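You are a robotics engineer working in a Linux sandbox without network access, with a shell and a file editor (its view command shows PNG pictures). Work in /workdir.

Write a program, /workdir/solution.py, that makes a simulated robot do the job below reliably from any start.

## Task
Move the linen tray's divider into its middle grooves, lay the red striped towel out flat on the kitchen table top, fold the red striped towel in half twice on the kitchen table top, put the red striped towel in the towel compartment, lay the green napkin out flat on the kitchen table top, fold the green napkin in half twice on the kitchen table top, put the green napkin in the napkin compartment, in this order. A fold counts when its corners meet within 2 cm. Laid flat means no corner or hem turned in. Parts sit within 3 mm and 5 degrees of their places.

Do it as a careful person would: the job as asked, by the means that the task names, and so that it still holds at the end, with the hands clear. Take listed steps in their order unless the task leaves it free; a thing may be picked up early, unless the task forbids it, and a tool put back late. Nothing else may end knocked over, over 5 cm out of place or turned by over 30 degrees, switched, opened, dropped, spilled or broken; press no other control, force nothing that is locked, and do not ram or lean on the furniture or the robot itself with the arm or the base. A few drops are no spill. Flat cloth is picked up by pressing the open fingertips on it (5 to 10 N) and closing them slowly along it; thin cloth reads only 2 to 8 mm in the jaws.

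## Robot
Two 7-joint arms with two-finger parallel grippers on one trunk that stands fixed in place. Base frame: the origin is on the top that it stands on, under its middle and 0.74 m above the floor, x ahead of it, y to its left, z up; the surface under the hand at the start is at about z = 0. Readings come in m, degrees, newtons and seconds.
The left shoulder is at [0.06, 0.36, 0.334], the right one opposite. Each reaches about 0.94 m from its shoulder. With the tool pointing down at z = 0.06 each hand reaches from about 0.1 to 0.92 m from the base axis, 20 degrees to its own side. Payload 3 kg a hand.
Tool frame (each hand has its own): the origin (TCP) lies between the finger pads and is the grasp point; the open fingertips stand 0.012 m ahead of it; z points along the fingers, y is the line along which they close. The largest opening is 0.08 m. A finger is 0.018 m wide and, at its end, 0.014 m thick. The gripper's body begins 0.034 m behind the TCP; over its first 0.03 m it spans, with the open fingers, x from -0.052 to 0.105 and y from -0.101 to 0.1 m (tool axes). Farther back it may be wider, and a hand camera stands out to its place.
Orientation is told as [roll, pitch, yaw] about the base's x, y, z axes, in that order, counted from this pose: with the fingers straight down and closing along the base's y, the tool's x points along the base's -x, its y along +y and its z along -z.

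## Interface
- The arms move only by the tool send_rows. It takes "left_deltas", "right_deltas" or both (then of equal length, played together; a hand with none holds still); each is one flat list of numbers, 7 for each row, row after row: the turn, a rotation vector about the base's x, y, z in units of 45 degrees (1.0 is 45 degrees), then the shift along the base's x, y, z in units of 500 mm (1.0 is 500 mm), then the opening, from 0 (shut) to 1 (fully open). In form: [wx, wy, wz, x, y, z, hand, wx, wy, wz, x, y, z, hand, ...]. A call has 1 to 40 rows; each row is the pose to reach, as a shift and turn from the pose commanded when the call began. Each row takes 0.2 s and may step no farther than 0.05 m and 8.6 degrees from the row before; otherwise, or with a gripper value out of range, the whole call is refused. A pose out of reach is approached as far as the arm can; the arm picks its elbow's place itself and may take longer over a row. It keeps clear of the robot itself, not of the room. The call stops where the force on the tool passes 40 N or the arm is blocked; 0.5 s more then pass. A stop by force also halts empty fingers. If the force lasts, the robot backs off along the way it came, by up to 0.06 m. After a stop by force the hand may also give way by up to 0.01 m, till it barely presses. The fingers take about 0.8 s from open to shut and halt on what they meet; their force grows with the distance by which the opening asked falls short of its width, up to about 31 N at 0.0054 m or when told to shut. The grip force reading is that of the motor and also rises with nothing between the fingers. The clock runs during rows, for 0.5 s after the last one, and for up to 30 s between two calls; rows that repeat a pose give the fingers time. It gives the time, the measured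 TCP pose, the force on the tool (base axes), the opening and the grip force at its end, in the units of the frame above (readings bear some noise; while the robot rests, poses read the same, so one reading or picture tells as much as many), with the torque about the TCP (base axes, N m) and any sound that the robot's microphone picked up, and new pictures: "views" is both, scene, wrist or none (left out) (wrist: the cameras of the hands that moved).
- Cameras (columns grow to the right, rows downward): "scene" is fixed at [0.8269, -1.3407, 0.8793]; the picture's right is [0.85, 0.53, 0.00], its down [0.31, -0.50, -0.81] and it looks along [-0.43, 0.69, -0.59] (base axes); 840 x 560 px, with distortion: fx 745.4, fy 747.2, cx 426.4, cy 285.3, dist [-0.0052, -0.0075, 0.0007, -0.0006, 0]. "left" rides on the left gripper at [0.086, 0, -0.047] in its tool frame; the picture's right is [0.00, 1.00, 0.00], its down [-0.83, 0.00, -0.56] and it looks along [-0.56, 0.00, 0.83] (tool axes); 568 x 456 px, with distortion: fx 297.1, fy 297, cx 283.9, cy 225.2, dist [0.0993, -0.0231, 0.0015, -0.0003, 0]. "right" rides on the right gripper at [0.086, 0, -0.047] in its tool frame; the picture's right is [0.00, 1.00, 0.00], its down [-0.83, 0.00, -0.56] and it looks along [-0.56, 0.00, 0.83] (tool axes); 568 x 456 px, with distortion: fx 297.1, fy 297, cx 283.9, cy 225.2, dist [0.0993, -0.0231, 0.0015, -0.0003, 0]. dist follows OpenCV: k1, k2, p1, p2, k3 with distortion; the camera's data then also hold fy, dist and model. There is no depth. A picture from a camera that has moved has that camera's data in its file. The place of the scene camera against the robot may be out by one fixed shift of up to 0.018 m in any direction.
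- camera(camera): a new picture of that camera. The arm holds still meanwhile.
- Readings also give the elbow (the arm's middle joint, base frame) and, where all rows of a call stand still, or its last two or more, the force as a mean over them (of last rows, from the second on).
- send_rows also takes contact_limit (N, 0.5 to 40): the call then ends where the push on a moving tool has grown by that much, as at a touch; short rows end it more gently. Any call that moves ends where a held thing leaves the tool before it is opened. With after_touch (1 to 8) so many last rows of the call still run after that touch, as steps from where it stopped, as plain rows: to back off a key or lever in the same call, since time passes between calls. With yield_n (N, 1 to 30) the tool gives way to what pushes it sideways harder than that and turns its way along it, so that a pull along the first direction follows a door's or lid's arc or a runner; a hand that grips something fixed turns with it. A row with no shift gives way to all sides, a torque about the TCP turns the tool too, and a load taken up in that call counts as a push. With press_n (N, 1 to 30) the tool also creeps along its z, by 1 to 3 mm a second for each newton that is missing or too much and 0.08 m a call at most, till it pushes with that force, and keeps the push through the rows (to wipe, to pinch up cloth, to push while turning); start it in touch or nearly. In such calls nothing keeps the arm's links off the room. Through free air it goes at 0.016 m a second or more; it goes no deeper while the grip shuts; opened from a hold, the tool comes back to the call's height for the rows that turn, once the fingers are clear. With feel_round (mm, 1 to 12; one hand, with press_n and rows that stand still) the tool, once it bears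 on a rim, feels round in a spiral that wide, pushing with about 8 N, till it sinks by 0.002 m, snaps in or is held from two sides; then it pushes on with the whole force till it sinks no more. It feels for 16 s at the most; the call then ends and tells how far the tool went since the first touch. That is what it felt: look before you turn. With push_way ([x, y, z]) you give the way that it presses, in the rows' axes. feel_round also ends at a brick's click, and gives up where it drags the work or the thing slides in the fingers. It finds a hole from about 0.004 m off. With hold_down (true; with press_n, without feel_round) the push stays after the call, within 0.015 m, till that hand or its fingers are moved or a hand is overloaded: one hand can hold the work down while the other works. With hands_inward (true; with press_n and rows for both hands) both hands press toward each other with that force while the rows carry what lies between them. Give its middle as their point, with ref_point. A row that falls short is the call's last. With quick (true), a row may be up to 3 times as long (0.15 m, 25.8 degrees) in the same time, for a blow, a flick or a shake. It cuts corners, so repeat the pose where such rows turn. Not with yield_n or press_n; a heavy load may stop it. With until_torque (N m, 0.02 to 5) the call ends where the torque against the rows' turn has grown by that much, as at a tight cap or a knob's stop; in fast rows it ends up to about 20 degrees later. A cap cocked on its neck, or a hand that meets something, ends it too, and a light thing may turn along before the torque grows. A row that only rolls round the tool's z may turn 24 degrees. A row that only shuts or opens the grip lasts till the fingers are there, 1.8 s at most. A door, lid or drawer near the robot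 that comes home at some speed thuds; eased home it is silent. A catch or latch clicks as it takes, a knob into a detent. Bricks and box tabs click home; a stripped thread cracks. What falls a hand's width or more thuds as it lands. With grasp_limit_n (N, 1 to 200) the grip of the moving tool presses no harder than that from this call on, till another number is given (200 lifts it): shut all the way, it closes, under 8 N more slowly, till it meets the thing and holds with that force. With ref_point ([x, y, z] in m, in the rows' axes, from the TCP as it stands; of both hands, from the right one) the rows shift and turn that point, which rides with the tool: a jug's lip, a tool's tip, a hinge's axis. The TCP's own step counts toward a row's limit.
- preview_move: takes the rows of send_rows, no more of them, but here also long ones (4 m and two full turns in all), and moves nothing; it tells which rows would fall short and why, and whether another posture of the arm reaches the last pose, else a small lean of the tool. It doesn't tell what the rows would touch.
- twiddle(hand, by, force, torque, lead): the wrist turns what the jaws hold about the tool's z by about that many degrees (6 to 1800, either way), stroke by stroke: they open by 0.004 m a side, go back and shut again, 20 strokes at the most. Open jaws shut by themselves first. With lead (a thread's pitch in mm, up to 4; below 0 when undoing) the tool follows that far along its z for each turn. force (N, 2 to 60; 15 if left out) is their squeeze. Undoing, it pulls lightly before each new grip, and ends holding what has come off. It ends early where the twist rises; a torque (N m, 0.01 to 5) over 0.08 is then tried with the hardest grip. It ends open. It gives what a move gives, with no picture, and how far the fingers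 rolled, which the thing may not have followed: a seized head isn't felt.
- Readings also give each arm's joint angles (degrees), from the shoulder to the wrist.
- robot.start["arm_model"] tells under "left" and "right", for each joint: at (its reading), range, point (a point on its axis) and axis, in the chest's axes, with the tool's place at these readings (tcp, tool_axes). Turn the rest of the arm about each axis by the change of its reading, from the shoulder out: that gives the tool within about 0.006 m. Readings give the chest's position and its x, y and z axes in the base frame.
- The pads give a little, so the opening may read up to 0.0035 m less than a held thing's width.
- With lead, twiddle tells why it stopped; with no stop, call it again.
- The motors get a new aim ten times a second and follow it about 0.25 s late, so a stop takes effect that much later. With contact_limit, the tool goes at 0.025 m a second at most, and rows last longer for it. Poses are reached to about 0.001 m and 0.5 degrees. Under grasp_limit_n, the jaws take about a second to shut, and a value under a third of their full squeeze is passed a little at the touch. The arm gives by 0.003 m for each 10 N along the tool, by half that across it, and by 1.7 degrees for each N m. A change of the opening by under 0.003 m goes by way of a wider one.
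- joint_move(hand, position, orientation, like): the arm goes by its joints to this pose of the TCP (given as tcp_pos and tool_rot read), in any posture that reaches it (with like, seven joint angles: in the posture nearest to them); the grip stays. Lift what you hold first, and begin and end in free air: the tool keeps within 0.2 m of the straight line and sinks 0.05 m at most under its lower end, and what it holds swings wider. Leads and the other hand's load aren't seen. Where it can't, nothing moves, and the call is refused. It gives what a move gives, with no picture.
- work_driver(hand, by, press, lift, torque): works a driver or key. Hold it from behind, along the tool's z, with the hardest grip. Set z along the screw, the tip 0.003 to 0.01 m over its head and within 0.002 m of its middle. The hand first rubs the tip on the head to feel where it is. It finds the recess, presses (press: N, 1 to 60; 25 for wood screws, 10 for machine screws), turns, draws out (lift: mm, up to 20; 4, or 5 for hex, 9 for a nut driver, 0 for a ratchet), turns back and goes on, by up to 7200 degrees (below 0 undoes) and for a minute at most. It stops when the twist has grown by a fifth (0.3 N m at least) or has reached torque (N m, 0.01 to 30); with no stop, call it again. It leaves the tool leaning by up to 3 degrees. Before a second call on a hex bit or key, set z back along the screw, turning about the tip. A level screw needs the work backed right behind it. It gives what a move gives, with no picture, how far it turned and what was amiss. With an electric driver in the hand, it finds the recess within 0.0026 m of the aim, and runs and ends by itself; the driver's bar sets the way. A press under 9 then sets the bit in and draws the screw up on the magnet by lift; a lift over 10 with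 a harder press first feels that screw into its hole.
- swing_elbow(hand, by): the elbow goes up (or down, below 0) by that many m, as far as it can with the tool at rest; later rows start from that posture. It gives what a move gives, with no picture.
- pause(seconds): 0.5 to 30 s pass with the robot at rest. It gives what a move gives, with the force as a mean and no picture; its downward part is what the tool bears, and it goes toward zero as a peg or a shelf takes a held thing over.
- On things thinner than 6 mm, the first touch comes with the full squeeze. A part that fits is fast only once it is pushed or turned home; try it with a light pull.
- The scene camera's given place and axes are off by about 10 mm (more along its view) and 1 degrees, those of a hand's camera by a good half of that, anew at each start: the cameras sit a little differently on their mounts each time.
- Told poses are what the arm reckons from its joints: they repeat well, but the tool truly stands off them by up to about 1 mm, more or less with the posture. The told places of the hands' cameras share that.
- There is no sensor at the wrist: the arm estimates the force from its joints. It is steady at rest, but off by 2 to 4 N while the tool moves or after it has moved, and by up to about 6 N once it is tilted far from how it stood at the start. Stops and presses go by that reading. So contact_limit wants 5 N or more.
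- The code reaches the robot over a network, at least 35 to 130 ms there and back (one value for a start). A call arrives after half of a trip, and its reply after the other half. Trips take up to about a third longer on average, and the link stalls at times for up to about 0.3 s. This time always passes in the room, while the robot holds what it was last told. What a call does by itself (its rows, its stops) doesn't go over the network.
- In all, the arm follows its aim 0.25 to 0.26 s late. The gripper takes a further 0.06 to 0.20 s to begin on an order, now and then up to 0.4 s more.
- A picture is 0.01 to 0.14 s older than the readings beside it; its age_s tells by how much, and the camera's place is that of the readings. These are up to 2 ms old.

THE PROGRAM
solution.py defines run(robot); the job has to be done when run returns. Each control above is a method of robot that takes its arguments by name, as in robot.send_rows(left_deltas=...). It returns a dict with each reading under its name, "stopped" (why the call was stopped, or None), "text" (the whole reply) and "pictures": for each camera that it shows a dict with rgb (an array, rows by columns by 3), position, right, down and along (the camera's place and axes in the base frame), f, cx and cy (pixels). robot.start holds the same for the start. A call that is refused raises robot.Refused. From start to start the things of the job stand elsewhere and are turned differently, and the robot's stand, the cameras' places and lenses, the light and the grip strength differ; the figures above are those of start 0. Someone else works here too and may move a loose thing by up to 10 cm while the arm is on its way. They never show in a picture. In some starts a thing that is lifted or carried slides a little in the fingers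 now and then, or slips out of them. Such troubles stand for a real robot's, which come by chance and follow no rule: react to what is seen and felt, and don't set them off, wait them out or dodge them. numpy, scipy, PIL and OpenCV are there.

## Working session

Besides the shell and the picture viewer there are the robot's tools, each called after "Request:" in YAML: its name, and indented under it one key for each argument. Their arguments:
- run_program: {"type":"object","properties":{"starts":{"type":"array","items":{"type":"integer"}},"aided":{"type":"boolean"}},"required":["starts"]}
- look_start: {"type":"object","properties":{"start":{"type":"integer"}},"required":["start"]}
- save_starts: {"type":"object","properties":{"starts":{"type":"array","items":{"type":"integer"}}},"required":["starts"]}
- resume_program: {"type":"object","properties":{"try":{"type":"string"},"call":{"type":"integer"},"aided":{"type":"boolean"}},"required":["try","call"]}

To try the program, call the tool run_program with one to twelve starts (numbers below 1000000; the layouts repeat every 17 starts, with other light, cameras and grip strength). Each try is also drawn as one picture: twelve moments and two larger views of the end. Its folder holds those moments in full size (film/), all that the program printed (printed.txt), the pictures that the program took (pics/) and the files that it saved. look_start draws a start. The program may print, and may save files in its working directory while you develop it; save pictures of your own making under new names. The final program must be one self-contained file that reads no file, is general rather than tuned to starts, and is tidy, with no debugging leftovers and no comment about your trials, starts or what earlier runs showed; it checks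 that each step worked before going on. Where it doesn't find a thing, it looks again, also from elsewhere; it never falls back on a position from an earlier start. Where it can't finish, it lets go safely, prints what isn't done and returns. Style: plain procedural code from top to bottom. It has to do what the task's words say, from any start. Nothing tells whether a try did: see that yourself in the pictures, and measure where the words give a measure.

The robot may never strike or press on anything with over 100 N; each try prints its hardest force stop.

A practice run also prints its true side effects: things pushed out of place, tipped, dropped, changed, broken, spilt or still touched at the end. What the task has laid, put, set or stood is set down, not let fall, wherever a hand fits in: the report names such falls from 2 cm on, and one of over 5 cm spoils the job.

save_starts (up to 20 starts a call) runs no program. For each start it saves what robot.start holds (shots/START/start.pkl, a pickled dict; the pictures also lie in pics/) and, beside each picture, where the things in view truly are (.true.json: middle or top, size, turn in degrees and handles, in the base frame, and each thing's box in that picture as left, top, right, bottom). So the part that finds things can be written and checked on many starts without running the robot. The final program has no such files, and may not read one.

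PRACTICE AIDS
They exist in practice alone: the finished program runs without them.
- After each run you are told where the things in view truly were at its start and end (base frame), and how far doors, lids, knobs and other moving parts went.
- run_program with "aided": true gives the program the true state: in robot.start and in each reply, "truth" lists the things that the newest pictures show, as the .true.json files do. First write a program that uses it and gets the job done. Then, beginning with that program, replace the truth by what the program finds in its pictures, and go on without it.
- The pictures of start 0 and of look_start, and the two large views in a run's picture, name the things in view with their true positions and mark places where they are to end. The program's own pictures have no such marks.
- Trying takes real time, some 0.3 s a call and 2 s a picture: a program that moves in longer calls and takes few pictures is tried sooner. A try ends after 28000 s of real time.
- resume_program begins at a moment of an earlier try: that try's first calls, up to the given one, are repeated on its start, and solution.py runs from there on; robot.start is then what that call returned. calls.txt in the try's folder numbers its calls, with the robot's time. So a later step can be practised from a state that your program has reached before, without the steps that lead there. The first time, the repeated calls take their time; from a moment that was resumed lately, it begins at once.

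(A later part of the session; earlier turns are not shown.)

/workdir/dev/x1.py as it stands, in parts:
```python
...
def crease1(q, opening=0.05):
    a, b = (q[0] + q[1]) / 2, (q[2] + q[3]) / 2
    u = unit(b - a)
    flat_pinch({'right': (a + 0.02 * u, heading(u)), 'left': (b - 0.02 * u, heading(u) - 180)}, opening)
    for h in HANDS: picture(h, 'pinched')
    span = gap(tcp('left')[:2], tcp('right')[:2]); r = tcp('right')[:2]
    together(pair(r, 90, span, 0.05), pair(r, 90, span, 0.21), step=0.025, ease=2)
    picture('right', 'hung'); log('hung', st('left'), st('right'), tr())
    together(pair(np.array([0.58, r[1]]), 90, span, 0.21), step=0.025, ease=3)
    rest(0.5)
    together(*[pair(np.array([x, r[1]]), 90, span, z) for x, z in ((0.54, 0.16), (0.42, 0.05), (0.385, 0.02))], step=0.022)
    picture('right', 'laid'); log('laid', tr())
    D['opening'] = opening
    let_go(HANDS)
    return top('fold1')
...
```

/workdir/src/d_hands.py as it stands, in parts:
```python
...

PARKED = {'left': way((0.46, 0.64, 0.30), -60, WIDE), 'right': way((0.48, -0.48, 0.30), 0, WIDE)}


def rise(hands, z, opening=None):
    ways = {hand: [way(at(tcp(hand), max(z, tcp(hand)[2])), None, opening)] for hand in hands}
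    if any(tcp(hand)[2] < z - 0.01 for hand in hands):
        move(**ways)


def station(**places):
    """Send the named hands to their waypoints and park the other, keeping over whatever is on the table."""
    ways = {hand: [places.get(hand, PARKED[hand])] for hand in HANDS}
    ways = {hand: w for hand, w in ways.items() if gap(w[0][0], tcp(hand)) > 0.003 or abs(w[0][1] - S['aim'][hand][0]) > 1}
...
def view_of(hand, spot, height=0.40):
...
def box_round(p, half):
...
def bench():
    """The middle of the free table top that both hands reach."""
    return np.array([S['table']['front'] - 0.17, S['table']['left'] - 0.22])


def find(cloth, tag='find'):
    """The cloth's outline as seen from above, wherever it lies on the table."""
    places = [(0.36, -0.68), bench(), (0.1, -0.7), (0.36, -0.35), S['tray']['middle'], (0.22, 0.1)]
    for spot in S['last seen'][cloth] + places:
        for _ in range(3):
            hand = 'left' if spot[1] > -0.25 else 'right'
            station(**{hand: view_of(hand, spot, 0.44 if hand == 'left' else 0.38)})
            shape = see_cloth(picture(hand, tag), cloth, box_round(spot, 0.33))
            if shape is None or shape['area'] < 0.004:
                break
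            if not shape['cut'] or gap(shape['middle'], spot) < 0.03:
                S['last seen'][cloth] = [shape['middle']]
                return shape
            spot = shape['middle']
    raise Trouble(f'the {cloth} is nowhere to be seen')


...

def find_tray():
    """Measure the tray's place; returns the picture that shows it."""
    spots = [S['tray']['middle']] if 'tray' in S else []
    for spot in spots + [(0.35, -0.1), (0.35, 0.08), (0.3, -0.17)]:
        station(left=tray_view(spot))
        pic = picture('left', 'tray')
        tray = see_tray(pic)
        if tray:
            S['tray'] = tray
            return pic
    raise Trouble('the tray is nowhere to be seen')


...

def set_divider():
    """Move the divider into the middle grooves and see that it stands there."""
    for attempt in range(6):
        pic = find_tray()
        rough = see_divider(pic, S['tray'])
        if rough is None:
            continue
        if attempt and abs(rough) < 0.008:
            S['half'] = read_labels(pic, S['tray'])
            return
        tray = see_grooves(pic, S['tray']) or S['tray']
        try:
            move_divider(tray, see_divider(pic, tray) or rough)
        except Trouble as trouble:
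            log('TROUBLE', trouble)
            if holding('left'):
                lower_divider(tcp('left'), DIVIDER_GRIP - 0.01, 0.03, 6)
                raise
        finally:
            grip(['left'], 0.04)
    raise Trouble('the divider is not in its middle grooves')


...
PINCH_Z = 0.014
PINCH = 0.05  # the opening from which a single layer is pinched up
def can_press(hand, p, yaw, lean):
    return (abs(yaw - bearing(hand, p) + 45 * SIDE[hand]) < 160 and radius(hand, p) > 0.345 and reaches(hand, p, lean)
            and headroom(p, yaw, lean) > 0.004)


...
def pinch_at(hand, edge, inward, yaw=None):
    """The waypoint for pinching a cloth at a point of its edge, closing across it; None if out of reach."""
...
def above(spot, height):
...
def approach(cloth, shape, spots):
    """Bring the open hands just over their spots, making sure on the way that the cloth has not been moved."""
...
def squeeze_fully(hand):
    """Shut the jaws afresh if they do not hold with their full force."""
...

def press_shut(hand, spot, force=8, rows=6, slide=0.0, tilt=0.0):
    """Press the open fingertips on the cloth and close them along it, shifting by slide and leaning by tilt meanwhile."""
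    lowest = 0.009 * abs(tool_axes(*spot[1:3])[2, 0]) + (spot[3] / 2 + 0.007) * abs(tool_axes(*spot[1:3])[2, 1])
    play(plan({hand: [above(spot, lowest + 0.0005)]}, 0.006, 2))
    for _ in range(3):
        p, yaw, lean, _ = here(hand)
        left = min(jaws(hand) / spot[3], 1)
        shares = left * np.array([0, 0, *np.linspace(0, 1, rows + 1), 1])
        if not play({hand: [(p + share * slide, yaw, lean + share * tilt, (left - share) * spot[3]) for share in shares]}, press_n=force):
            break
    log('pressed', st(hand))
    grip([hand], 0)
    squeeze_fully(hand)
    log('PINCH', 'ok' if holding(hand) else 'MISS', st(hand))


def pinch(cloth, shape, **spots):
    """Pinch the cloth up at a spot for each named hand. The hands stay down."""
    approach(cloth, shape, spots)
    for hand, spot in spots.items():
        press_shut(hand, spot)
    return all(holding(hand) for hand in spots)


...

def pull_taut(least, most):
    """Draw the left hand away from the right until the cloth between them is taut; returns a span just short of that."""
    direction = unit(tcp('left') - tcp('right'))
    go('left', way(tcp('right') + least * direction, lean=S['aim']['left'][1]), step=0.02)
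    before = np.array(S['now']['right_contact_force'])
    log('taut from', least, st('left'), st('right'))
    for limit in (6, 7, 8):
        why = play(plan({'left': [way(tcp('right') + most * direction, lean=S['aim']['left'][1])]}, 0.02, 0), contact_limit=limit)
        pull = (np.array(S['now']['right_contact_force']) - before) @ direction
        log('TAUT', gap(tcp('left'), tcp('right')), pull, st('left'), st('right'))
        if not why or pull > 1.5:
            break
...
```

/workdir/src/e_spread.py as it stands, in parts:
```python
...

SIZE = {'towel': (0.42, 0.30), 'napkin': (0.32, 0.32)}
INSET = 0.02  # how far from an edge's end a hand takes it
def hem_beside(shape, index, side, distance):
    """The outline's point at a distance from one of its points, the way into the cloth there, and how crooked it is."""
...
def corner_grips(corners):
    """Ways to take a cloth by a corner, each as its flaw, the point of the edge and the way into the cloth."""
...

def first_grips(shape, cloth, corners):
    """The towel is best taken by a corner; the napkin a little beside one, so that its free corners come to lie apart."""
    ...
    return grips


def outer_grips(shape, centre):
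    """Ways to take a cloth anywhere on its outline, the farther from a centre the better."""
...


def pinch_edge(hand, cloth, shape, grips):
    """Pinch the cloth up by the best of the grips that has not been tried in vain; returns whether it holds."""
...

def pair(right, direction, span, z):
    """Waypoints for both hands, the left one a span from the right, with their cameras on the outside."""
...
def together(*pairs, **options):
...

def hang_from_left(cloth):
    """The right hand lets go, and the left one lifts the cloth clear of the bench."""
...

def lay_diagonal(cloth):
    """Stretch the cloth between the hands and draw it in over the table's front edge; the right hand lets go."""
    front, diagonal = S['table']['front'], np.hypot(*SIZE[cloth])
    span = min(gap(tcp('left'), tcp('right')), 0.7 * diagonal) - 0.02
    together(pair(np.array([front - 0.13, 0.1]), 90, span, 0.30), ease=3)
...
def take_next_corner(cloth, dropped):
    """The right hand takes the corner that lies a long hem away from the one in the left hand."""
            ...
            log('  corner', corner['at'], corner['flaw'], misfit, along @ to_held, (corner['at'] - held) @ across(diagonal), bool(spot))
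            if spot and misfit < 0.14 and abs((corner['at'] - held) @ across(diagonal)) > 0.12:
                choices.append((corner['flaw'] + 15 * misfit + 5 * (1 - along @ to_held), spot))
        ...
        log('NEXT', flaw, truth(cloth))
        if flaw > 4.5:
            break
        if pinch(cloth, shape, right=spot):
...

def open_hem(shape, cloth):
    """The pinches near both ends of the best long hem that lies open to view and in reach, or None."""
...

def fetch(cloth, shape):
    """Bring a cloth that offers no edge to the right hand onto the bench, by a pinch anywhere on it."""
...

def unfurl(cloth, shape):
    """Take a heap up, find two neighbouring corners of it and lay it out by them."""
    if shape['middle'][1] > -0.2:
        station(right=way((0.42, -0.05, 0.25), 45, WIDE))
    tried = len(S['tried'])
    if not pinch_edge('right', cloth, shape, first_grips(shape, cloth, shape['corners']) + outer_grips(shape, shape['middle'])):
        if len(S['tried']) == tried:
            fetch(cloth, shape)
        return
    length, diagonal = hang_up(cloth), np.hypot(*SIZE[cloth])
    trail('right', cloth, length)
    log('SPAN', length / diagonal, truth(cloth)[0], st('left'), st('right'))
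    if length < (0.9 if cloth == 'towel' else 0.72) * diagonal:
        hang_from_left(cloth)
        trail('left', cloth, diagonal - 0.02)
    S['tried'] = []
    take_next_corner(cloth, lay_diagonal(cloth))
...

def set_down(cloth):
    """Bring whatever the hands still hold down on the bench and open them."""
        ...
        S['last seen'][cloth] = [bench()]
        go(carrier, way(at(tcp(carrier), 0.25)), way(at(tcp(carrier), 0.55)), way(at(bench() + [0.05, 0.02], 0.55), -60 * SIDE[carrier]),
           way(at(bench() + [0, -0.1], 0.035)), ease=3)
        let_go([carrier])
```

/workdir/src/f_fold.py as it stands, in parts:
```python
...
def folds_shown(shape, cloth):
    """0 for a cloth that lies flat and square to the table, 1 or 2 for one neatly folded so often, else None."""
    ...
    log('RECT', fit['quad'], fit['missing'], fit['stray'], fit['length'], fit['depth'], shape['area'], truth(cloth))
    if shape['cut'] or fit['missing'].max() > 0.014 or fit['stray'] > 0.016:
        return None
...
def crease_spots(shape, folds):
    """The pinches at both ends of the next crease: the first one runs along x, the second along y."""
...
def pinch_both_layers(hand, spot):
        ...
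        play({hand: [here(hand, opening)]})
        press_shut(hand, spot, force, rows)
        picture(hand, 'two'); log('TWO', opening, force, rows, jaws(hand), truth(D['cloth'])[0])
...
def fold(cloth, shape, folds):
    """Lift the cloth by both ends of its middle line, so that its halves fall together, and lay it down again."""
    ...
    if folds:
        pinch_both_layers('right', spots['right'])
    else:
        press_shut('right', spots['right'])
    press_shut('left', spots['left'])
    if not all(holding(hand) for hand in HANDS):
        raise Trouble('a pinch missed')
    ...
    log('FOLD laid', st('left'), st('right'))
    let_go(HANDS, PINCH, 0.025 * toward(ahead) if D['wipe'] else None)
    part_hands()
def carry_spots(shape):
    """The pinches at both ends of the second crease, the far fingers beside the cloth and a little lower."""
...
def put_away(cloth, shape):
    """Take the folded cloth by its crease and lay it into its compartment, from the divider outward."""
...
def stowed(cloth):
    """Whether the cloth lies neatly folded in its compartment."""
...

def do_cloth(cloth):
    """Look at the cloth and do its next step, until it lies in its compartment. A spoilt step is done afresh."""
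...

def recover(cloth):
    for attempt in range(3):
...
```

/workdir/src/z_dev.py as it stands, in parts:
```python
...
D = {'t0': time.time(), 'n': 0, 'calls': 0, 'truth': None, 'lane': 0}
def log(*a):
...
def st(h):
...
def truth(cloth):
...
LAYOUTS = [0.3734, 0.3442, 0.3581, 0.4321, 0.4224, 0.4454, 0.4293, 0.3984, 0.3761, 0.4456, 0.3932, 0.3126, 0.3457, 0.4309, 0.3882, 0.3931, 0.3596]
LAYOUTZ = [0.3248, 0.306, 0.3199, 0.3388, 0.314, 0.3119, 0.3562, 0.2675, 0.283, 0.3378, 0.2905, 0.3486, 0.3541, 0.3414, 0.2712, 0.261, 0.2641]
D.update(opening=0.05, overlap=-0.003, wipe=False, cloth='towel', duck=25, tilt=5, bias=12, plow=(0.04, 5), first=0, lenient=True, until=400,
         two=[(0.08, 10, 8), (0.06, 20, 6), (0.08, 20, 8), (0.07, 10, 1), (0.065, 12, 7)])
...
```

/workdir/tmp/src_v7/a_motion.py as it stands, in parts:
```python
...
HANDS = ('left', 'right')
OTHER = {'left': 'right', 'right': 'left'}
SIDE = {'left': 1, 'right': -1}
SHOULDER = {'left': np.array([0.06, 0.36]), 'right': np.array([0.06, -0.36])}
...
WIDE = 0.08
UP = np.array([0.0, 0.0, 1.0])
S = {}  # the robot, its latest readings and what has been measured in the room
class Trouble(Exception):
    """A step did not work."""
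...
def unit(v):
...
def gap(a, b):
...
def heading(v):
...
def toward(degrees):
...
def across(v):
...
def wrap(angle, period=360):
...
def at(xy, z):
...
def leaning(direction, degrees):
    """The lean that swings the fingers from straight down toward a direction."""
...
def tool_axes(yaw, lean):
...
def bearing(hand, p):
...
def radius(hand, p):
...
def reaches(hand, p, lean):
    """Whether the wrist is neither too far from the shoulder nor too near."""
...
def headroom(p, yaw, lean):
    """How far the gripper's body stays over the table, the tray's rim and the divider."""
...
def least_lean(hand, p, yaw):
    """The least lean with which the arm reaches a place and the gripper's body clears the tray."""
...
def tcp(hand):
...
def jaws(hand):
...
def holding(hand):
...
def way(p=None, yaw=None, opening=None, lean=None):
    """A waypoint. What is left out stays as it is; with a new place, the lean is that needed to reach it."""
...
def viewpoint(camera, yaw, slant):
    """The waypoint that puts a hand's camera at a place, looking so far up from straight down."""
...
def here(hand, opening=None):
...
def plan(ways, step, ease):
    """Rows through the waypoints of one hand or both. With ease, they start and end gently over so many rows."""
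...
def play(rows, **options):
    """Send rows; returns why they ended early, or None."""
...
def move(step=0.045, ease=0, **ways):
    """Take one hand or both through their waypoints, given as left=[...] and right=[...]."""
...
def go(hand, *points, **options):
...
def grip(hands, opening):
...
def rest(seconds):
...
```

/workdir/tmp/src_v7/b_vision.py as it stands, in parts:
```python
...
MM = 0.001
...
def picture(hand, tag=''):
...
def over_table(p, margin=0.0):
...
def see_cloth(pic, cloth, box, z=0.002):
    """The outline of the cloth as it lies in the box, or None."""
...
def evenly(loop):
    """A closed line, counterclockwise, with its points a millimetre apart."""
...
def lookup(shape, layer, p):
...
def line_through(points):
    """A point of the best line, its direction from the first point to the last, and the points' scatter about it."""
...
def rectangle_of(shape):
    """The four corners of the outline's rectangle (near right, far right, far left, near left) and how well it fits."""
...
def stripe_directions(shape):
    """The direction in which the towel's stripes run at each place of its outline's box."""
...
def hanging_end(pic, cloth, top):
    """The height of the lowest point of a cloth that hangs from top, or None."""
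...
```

```bash
cd /workdir && rm -rf tmp/src_v8 && cp -r src tmp/src_v8 && python3 - <<'E'
import re
p='src/d_hands.py'; t=open(p).read()
def sub(a,b):
    global t
    assert t.count(a)==1,(t.count(a),a)
    t=t.replace(a,b)
sub('''PARKED = {'left': way((0.46, 0.64, 0.30), -60, WIDE), 'right': way((0.48, -0.48, 0.30), 0, WIDE)}


def rise(hands, z, opening=None):
    ways = {hand: [way(at(tcp(hand), max(z, tcp(hand)[2])), None, opening)] for hand in hands}
    if any(tcp(hand)[2] < z - 0.01 for hand in hands):
        move(**ways)
''','''PARKED = {'left': way((0.46, 0.64, 0.30), -60, WIDE), 'right': way((0.48, -0.48, 0.30), 0, WIDE)}
BESIDE_BENCH = way((0.45, -0.15, 0.28), 90, WIDE)  # where the right hand waits between steps


def away_from_shoulder(hand, least):
    return SHOULDER[hand] + max(least, radius(hand, tcp(hand))) * toward(bearing(hand, tcp(hand)))


def rise(hands, z):
    if any(tcp(hand)[2] < z - 0.01 for hand in hands):
        move(**{hand: [way(at(away_from_shoulder(hand, 0.36), max(z, tcp(hand)[2])))] for hand in hands})
''')
sub('''    return np.array([S['table']['front'] - 0.17, S['table']['left'] - 0.22])
''','''    return np.array([S['table']['front'] - 0.17, S['table']['left'] - 0.22])


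def look_at(cloth, spot, tag):
    if gap(spot, bench()) < 0.13:
        hand, spot = 'left', bench()
        station(left=viewpoint(at(bench() + [0.085, -0.015], 0.46), 0, 0), right=BESIDE_BENCH)
    else:
        hand = 'left' if spot[1] > -0.25 else 'right'
        station(**{hand: view_of(hand, spot, 0.44 if hand == 'left' else 0.38)})
    return see_cloth(picture(hand, tag), cloth, box_round(spot, 0.33))
''')
sub('''            hand = 'left' if spot[1] > -0.25 else 'right'
            station(**{hand: view_of(hand, spot, 0.44 if hand == 'left' else 0.38)})
            shape = see_cloth(picture(hand, tag), cloth, box_round(spot, 0.33))
            if shape is None''','''            shape = look_at(cloth, spot, tag)
            if shape is None''')
sub('''    return (abs(yaw - bearing(hand, p) + 45 * SIDE[hand]) < 160 and radius(hand, p) > 0.345 and reaches(hand, p, lean)
            and headroom(p, yaw, lean) > 0.004)
''','''    """Whether the hand has the reach and the room to press at a place, with its wrist bent enough to feel the push."""
    inward = np.degrees(np.asarray(lean) @ unit(leaning(bearing(hand, p), -1)))
    bend = inward + 110 * (radius(hand, p) + 0.21 * np.sin(np.radians(inward)) - 0.355)
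    return (abs(yaw - bearing(hand, p) + 45 * SIDE[hand]) < 160 and bend > 2.5 and reaches(hand, p, lean)
            and headroom(p, yaw, lean) > 0.004)
''')
a=t.index('def press_shut'); b=t.index('def pull_taut')
t=t[:a]+'''def touch_down(spots):
    """Lower the fingertips until they barely touch the cloth."""
    ways = {}
    for hand, spot in spots.items():
        upward = np.abs(tool_axes(*spot[1:3])[2])
        ways[hand] = [above(spot, 0.009 * upward[0] + (spot[3] / 2 + 0.007) * upward[1] + 0.0005)]
    play(plan(ways, 0.006, 2))


def press_shut(spots, force=8, rows=6, slide=0.0, tilt=0.0):
    """Press the open fingertips on the cloth and close them along it, shifting by slide and leaning by tilt meanwhile."""
    if len(spots) > 1 and not D['both']:
        for hand in spots: press_shut({hand: spots[hand]}, force, rows, slide, tilt)
        return
    touch_down(spots)
    for _ in range(3):
        closing = {}
        for hand, spot in spots.items():
            p, yaw, lean, _ = here(hand)
            left = min(jaws(hand) / spot[3], 1)
            shares = left * np.array([0, 0, *np.linspace(0, 1, rows + 1), 1])
            closing[hand] = [(p + share * slide, yaw, lean + share * tilt, (left - share) * spot[3]) for share in shares]
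        if not play(closing, press_n=force):
            break
    grip(spots, 0)
    for hand in spots:
        squeeze_fully(hand)
        log('PINCH', 'ok' if holding(hand) else 'MISS', st(hand))


def pinch(cloth, shape, **spots):
    """Pinch the cloth up at a spot for each named hand. The hands stay down."""
    approach(cloth, shape, spots)
    press_shut(spots)
    return all(holding(hand) for hand in spots)


def lift_off(hands, height):
    """Raise the hands, keeping their lean where the reach allows it."""
    ups = {hand: (tcp(hand) + height * UP, S['aim'][hand][1]) for hand in hands}
    move(step=0.02, **{hand: [way(p, lean=lean if reaches(hand, p, lean) else None)] for hand, (p, lean) in ups.items()})


def let_go(hands, opening=PINCH):
    play({hand: [here(hand, opening)] * 2 for hand in hands})
    lift_off(hands, 0.05)


'''+t[b:]
open(p,'w').write(t)

p='src/e_spread.py'; t=open(p).read()
sub("'towel': (0.42, 0.30)","'towel': (0.425, 0.31)")
a=t.index('def first_grips'); b=t.index('def outer_grips')
t=t[:a]+'''def grips_beside(shape, corners):
    """Ways to take a cloth a little beside a corner."""
    beside = [(corner['flaw'], *hem_beside(shape, corner['index'], side, 0.055)) for corner in corners for side in (-1, 1)]
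    return [(flaw + crooked - 1.5, edge, inward) for flaw, edge, inward, crooked in beside]


'''+t[b:]
a=t.index('def pinch_edge'); b=t.index('def pair')
t=t[:a]+'''def best_grip(hands, grips):
    """The hand and the pinch for the best of the grips that is in reach and has not been tried in vain."""
    for flaw, edge, inward in sorted(grips, key=lambda g: g[0]):
        for hand in hands:
            spot = pinch_at(hand, edge, inward, heading(inward) - 90) if hand == 'left' else None
            spot = spot or pinch_at(hand, edge, inward)
            if spot and all(gap(spot[0], old) > 0.015 for old in S['tried']):
                log('edge spot', flaw, hand, spot[0], spot[1])
                return hand, spot
    return None, None


def pick_up(hand, cloth, shape, spot):
    """Pinch the cloth and raise it a little; returns whether it holds."""
    S['tried'].append(spot[0])
    if pinch(cloth, shape, **{hand: spot}):
        go(hand, way(tcp(hand) + 0.04 * UP), step=0.015)
        squeeze_fully(hand)
    if not holding(hand):
        let_go([hand])
    return holding(hand)


def lookout(hand):
    """From where a hand watches the cloth hang from the other one."""
    return viewpoint(at(bench() + [0.02, -0.05 + 0.4 * SIDE[hand]], 0.42), -90 * SIDE[hand], 62)


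def hang_up(hand, cloth):
    """Lift the cloth by one hand and bring it over the bench; returns how far down it hangs."""
    other, height = OTHER[hand], np.hypot(*SIZE[cloth]) + 0.08
    go(other, lookout(other))
    out = away_from_shoulder(hand, 0.42)
    path = [way(at(out, 0.25)), way(at(out, height))]
    if out[1] < -0.25 and hand == 'right':
        path = [way(at(out, 0.25)), way((0.40, -0.6, height - 0.03), 0), way((0.46, -0.25, height), 30)]
    S['last seen'][cloth] = [bench()]
    go(hand, *path, way(at(bench() + [0.02, -0.05], height), -60 * SIDE[hand]), ease=5)
    squeeze_fully(hand)
    rest(1.0)
    lowest = hanging_end(picture(other, 'rough'), cloth, tcp(hand))
    log('HANG', lowest and height - lowest, st(hand), truth(cloth)[0])
    if not holding(hand):
        raise Trouble(f'the {cloth} slipped out')
    return 0.2 if lowest is None else height - lowest


def take_far_end(hand, cloth, length, keep):
    """Lower the hanging cloth onto the bench, drawing it toward the hand's own side; the other hand pinches its far end."""
    side, other = SIDE[hand], OTHER[hand]
    x, y = bench() + [0.02, -0.035 - (0.055 if keep else 0.095) * side]
    path = [(-0.03, length + 0.03), (0.07, length - 0.04)]
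    path += [(0.34, max(length - 0.26, 0.13))] if keep else [(0.22, max(length - 0.17, 0.03)), (0.235, 0.025)]
    go(hand, *[way((x, y + side * ahead, z)) for ahead, z in path], step=0.03, ease=3)
    near_end = tcp(hand)[:2]
    if not keep:
        let_go([hand])
        go(hand, way(at(near_end, 0.15)), lookout(hand))
    S['tried'] = []
    for attempt in range(3):
        go(other, viewpoint((x - 0.02, y - side * 0.14, 0.32), 75 * side, 25))
        shape = see_cloth(picture(other, 'trail'), cloth, (x - 0.2, x + 0.2, *sorted([y - side * 0.2, y + side * 0.22])))
        if shape is None or keep != holding(hand):
            break
        far = np.min(side * shape['outline'][:, 1]) + 0.05
        corners = [c for c in shape['corners'] if side * c['at'][1] < far]
        grips = corner_grips(corners) + outer_grips(shape, near_end)
        if keep and other == 'right' and cloth == 'napkin':
            grips += grips_beside(shape, corners)
        _, spot = best_grip([other], [g for g in grips if not keep or gap(g[1], near_end) > 0.22])
        if spot and pick_up(other, cloth, shape, spot):
            return
    raise Trouble(f'the far end of the {cloth} could not be taken')


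def take_both_ends(hand, cloth):
    """Pass the cloth from hand to hand, each taking its lowest tip, until they hold it by opposite corners."""
    for turn in range(6):
        length = hang_up(hand, cloth)
        share = length / np.hypot(*SIZE[cloth])
        keep = share > (0.88 if cloth == 'towel' and not turn else 0.78) - 0.02 * turn
        if cloth == 'napkin' and hand == 'right' and share > 0.87 and not D['sym']:
            keep = False
        take_far_end(hand, cloth, length, keep)
        if keep:
            return
        hand = OTHER[hand]
    raise Trouble(f'the {cloth} does not hang freely')


'''+t[b:]
a=t.index('def hang_from_left'); b=t.index('def lay_diagonal')
t=t[:a]+t[b:]
sub("span = min(gap(tcp('left'), tcp('right')), 0.7 * diagonal) - 0.02","span = max(min(gap(tcp('left'), tcp('right')), 0.7 * diagonal) - 0.02, 0.24)")
sub("misfit < 0.14 and abs((corner['at'] - held) @ across(diagonal)) > 0.12:","misfit < 0.25 and abs((corner['at'] - held) @ across(diagonal)) > 0.1 and gap(spot[0][:2], tcp('left')[:2]) > 0.2:")
sub("        if flaw > 4.5:\n            break","        if flaw > 6:\n            break")
a=t.index('def open_hem'); b=t.index('def fetch')
t=t[:a]+'''def straight_edges(shape, least):
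    """The straight stretches of the outline that are at least so long, counterclockwise, each as its two ends."""
    line = shape['outline']
    ends = cv2.approxPolyDP((line / MM).astype(np.float32), 11, True)[:, 0] * MM
    ends = np.sort([np.argmin(np.linalg.norm(line - p, axis=1)) for p in ends])
    edges = []
    for k, first in enumerate(ends):
        for skip in (1, 2):
            points = np.roll(line, -first, 0)[:(ends[(k + skip) % len(ends)] - first) % len(line) + 1]
            if gap(points[0], points[-1]) > least and line_through(points)[2] < 0.007:
                edges.append(points)
    return edges


def open_hem(shape, cloth):
    """The pinches near both ends of the best long hem that lies open to view and in reach, and whether it is the far one."""
    stripes = stripe_directions(shape) if cloth == 'towel' else None
    hems = []
    for points in straight_edges(shape, 0.7 * SIZE[cloth][0]):
        _, along, scatter = line_through(points)
        far, share = along[1] > 0, gap(points[0], points[-1]) / SIZE[cloth][0]
        flaw, spots = scatter / 0.004 + 8 * abs(share - 1) + 3 * (far == S['held far hem']), {}
        if cloth == 'towel':
            flaw += 6 * np.mean(np.abs(wrap(lookup(shape, stripes, points + 0.035 * across(along)) - heading(along), 180)) > 25)
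        for hand, run in zip(('right', 'left') if far else ('left', 'right'), (points, points[::-1])):
            corner = min([c['flaw'] for c in shape['corners'] if gap(c['at'], run[0]) < 0.015] + [2.0])
            edge = run[np.argmax(np.linalg.norm(run - run[0], axis=1) > (INSET if corner < 1.5 else 1.5 * INSET))]
            spots[hand] = pinch_at(hand, edge, across(along), heading(along) - 180 * (far == (hand == 'left')))
            flaw += corner
        log('  hem', points[[0, -1]], far, share, flaw, [bool(s) for s in spots.values()])
        if abs(along[1]) > 0.42 and share < 1.1 and all(spots.values()):
            hems.append((flaw, spots, far))
    flaw, spots, far = min(hems, key=lambda hem: hem[0], default=(np.inf, None, None))
    log('HEM', flaw, far, spots and [s[0] for s in spots.values()])
    return (spots, far) if flaw < 8 else None


def middle_line(cloth):
    """The y of the middle of a cloth that is laid out on the bench."""
    return S['table']['left'] - max(SIZE[cloth][0] / 2 + 0.025, 0.21)


def hold_up(cloth):
    """Lift the cloth by both ends of a hem and pull that taut; returns the hands' waypoints for any x and z."""
    length, depth = SIZE[cloth]
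    span = min(gap(tcp('left')[:2], tcp('right')[:2]), length - 2 * INSET) - 0.015
    S['last seen'][cloth] = [bench()]
    move(step=0.02, **{hand: [way(at(tcp(hand) + 0.008 * unit(tcp(OTHER[hand]) - tcp(hand)), 0.07))] for hand in HANDS})
    for hand in HANDS:
        squeeze_fully(hand)
    together(pair(np.array([S['table']['front'] - 0.16, middle_line(cloth) - span / 2]), 90, span, depth + 0.05), ease=3)
    span = pull_taut(span, length + 0.01)
    return lambda x, z: pair(np.array([x, middle_line(cloth) - span / 2]), 90, span, z)


def draw_in(cloth):
    """Lay the cloth that both hands hold by a hem by drawing it in over the table's front edge."""
    front, depth, hands_at = S['table']['front'], SIZE[cloth][1], hold_up(cloth)
    near = front + 0.012 - depth + 0.6 * (D['drop'] - 0.019)
    together(hands_at(front + 0.05, depth + 0.03), hands_at(front + 0.05, 0.08), ease=3)
    picture('right', 'hung'); log('hung', truth(cloth))
    together(hands_at(front - 0.06, 0.06), hands_at(near + 0.03, max(0.045, D['drop'])), hands_at(near, D['drop']), step=0.025)
    let_go(HANDS)
    S['held far hem'] = False


def lay_outward(cloth):
    """Lay the cloth held by its far hem away from the robot, letting go past the table's edge, where the pinch falls open."""
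    front, depth, hands_at = S['table']['front'], SIZE[cloth][1], hold_up(cloth)
    end = front + D['beyond']
    together(hands_at(end - depth - 0.005, depth + 0.015), ease=4)
    rest(0.5)
    picture('right', 'out'); log('OUT', st('left'), truth(cloth))
    together(hands_at(end - depth + 0.06, depth - 0.03), hands_at(end - 0.02, 0.04), hands_at(end, 0.02), step=0.022)
    picture('right', 'edge'); log('edge', st('left'), st('right'), truth(cloth))
    let_go(HANDS)
    S['held far hem'] = True


def slide_spots(shape, cloth):
    """For an open cloth that hangs over the table's front edge: where each hand presses on it and how far it slides."""
    fit, (length, depth), front = rectangle_of(shape), SIZE[cloth], S['table']['front']
    right, _, _, left = quad = fit['quad']
    if over_table(quad, 0.001).all() or abs(gap(right, left) - length) > 0.035 or fit['missing'][[0, 3]].max() > 0.025:
        return None
    along, inset, slides = unit(left - right), np.array([0.028, gap(right, left) / 2 - 0.06]), {}
    middle = (left + right) / 2
    goal = np.array([front - 0.012 - depth, np.clip(middle_line(cloth), middle[1] - 0.02, middle[1] + 0.02)])
    for hand, yaw, opening, lean in (('right', 90, 0.02, np.zeros(2)), ('left', 0, 0.05, leaning(180, 20))):
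        p = middle - inset[0] * across(along) + SIDE[hand] * inset[1] * along
        q = goal + inset * [1, SIDE[hand]]
        lean = lean if hand == 'left' else least_lean(hand, at(min(p, q, key=lambda r: r[1]), PINCH_Z), yaw)
        slides[hand] = way(at(p, PINCH_Z), yaw, opening, lean), at(q - p, 0)
    return slides if all(shift[0] < 0.005 for _, shift in slides.values()) and abs(along[0]) < 0.3 else None


def slide_back(cloth, shape, slides):
    """Press the fingertips on the cloth behind its near hem and slide it fully onto the table."""
    spots = {hand: spot for hand, (spot, _) in slides.items()}
    approach(cloth, shape, spots)
    touch_down(spots)
    shares = np.r_[0, 0, 0, np.linspace(0, 1, 9), 1]
    play({hand: [(tcp(hand) + share * shift, *here(hand)[1:]) for share in shares] for hand, (_, shift) in slides.items()},
         press_n=D['slide'], push_way=[0, 0, -1])
    log('SLID', [s for _, s in slides.values()], st('left'), st('right'))
    lift_off(HANDS, 0.04)


'''+t[b:]
a=t.index('def unfurl'); b=t.index('def set_down')
t=t[:a]+'''def unfurl(cloth, shape):
    """Take a heap up, find two neighbouring corners of it and lay it out by them."""
    hand, spot = best_grip(['right', 'left'] if shape['middle'][1] > -0.1 else ['right'],
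                           corner_grips(shape['corners']) + outer_grips(shape, shape['middle']))
    if spot is None:
        return fetch(cloth, shape)
    if shape['middle'][1] > -0.25:
        station(**{OTHER[hand]: lookout(OTHER[hand]), hand: way(at(bench() + [0, 0.1 if hand == 'left' else -0.35], 0.26), spot[1], spot[3])})
    if pick_up(hand, cloth, shape, spot):
        take_both_ends(hand, cloth)
        S['tried'] = []
        take_next_corner(cloth, lay_diagonal(cloth))
        draw_in(cloth)


'''+t[b:]
sub('''way(at(bench() + [0.05, 0.02], 0.55), -60 * SIDE[carrier]),
           way(at(bench() + [0, -0.1], 0.035)), ease=3)''','''way(at(bench() + [0.02, 0.04], 0.55), -60 * SIDE[carrier]),
           way(at(bench() + [0.02, 0.04], 0.4)), way(at(bench() + [0, -0.12], 0.025)), ease=3)''')
open(p,'w').write(t)

p='src/f_fold.py'; t=open(p).read()
sub("press_shut(hand, spot, force, rows)","press_shut({hand: spot}, force, rows)")
sub('''        pinch_both_layers('right', spots['right'])
    else:
        press_shut('right', spots['right'])
    press_shut('left', spots['left'])
''','''        pinch_both_layers('right', spots.pop('right'))
    press_shut(spots)
''')
sub("let_go(HANDS, PINCH, 0.025 * toward(ahead) if D['wipe'] else None)","let_go(HANDS)")
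sub('''    for hand, spot in spots.items():
        press_shut(hand, spot, 8, 5, at(inward * (spot[3] / 2 - 0.002), 0), leaning(heading(inward), 6))
        picture(hand, 'plow'); log('PLOW', jaws(hand), truth(cloth)[0])
''','''    press_shut(spots, 8, 5, at(inward * (spots['left'][3] / 2 - 0.002), 0), leaning(heading(inward), 6))
    picture('left', 'plow'); log('PLOW', jaws('left'), jaws('right'), truth(cloth)[0])
''')
sub('''    find_tray()
    station(left=view_of''','''    if 'half' not in S: set_divider()
    find_tray()
    station(left=view_of''')
a=t.index('def do_cloth'); b=t.index('def recover')
t=t[:a]+'''def spread(cloth, shape, tries):
    """The next step toward laying the cloth flat; returns how often it has now been laid since it was a heap."""
    slides = slide_spots(shape, cloth) if not S['slid'] else None
    S['slid'] = bool(slides)
    if slides:
        slide_back(cloth, shape, slides)
        return tries
    hem = open_hem(shape, cloth) if tries < 5 and shape['area'] > 0.6 * np.prod(SIZE[cloth]) else None
    if not hem:
        unfurl(cloth, shape)
        return 0
    if not pinch(cloth, shape, **hem[0]):
        raise Trouble('a pinch missed')
    (lay_outward if hem[1] else draw_in)(cloth)
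    return tries + 1


def do_cloth(cloth):
    """Look at the cloth and do its next step, until it lies in its compartment. A spoilt step is done afresh."""
    S.update({'tried': [], 'held far hem': False, 'slid': False})
    folded = laid = 0
    for attempt in range(40):
        if S['now']['clock'] > D['until']: return
        try:
            shape = find(cloth)
            folds = folds_shown(shape, cloth)
            log('STATE', folds, folded, laid, truth(cloth)[1])
            folds = dev_lenient(shape, cloth, folds, folded, laid)
            if folds == folded == 2 and carry_spots(shape):
                put_away(cloth, shape)
                if stowed(cloth):
                    return
            elif folds in (0, 1) and folds <= folded and crease_spots(shape, folds):
                folded, laid = folds + 1, 0
                fold(cloth, shape, folds)
            else:
                folded = 0
                laid = spread(cloth, shape, laid)
        except Trouble as trouble:
            log('TROUBLE', trouble, st('left'), st('right'))
            laid += 1
            recover(cloth)
    raise Trouble(f'the {cloth} is not folded and put away')


'''+t[b:]
sub("    if shape['cut'] or fit['missing'].max() > 0.014 or fit['stray'] > 0.016:","    if shape['cut'] or fit['missing'].max() > 0.014 or fit['stray'] > 0.016 or not over_table(fit['quad'], -0.004).all():")
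sub('''        set_divider()
        do_cloth(D['cloth'])
''','''        find_tray()
        if D['dry']: return dev_dry()
        do_cloth(D['cloth'])
        D['cloth'] = 'towel' if D['cloth'] == 'napkin' else 'napkin'
        do_cloth(D['cloth'])
''')
open(p,'w').write(t)

p='src/z_dev.py'; t=open(p).read()
a=t.index('D.update(opening'); 
t=t[:a]+'''D.update(opening=0.05, overlap=-0.003, cloth='towel', duck=25, tilt=5, bias=12, plow=(0.04, 5), first=0, lenient=True, until=640,
         both=True, sym=False, drop=0.019, beyond=0.018, slide=6, dry=True,
         two=[(0.05, 8, 6), (0.08, 10, 8), (0.06, 20, 6), (0.08, 20, 8), (0.065, 12, 7)])
def layout(robot):
    p = robot.start['right_tcp_pos']
    return int(np.argmin(np.hypot(np.array(LAYOUTS) - p[0], np.array(LAYOUTZ) - p[2])))
def dev_lenient(shape, cloth, folds, folded, laid):
    if folds is not None or not D['lenient']: return folds
    fit, (L, W) = rectangle_of(shape), SIZE[cloth]
    size = [(L, W), (L / 2, W), (L / 2, W / 2)][folded]
    near = np.abs(np.array(size) - [fit['length'], fit['depth']]).max() < 0.04 and fit['missing'].max() < 0.04 and over_table(fit['quad'], -0.01).all()
    if near and (folded or laid >= 3 or (laid >= 1 and S['now']['clock'] > 420)):
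        log('LENIENT', folded)
        return folded
def dev_start(robot):
    k = layout(robot); j = k // 2
    D.update(lane=k, cloth=['towel', 'napkin'][k % 2], first=j % 3, plow=[(0.04, 5), (0.05, 7)][j in (2, 3, 4)],
             both=j != 4, sym=j % 2 == 1, drop=[0.019, 0.05, 0.07][j % 3], beyond=[0.018, 0.005][j in (1, 5)])
    log('lane', {x: D[x] for x in ('lane', 'cloth', 'drop', 'sym', 'beyond', 'first', 'plow', 'both')})
def dev_rect(x0, x1, y0, y1):
    q = np.array([(x0, y0), (x1, y0), (x1, y1), (x0, y1)])
    return {'outline': evenly(np.concatenate([a + np.linspace(0, 1, 200)[:, None] * (b - a) for a, b in zip(q, np.roll(q, -1, 0))]))}
def dev_dry():
    g = globals(); cloth = D['cloth']; L, W = SIZE[cloth]; y = middle_line(cloth); part = D['lane'] // 2
    g.update(holding=lambda h: S['aim'][h][2] == 0, still_there=lambda *a: True, squeeze_fully=lambda h: None, pull_taut=lambda a, b: L - 0.045,
             pinch_both_layers=lambda h, s: press_shut({h: s}), picture=(lambda f: lambda h, t='': f(h, t) if t in ('tray', 'div') else None)(picture))
    look = lambda: station(left=viewpoint(at(bench() + [0.085, -0.015], 0.46), 0, 0), right=BESIDE_BENCH)
    look()
    if part in (0, 1):
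        x, i = (0.58, -1) if part == 0 else (0.30, 1)
        spots = {'right': pinch_at('right', np.array([x, y - L / 2 + 0.02]), np.array([i, 0.]), 90), 'left': pinch_at('left', np.array([x, y + L / 2 - 0.02]), np.array([i, 0.]), -90)}
        log('SPOTS', spots)
        pinch(cloth, None, **spots); (draw_in if part else lay_outward)(cloth)
    if part == 2:
        sh = dev_rect(0.67 - W, 0.62, y - L / 2, y + L / 2); slide_back(cloth, sh, slide_spots(sh, cloth))
    if part == 3: fold(cloth, dev_rect(0.585 - W, 0.585, y - L / 2, y + L / 2), 0)
    if part == 4: fold(cloth, dev_rect(0.596 - W, 0.596, 0.146, 0.146 + L / 2), 1)
    if part == 5:
        S['half'] = {'towel': 1, 'napkin': -1}; g.update(jaws=lambda h: max(S['now'][h + '_gripper_width'], 0.003)); g.update(find_tray=lambda: None)
        if cloth == 'towel': put_away(cloth, dev_rect(0.59 - W / 2, 0.59, 0.146, 0.146 + L / 2))
        else: hang_up('left', cloth)
    look(); log('DONE')
'''
open(p,'w').write(t)
E
./build.sh
```

```text
1632 solution.py
```

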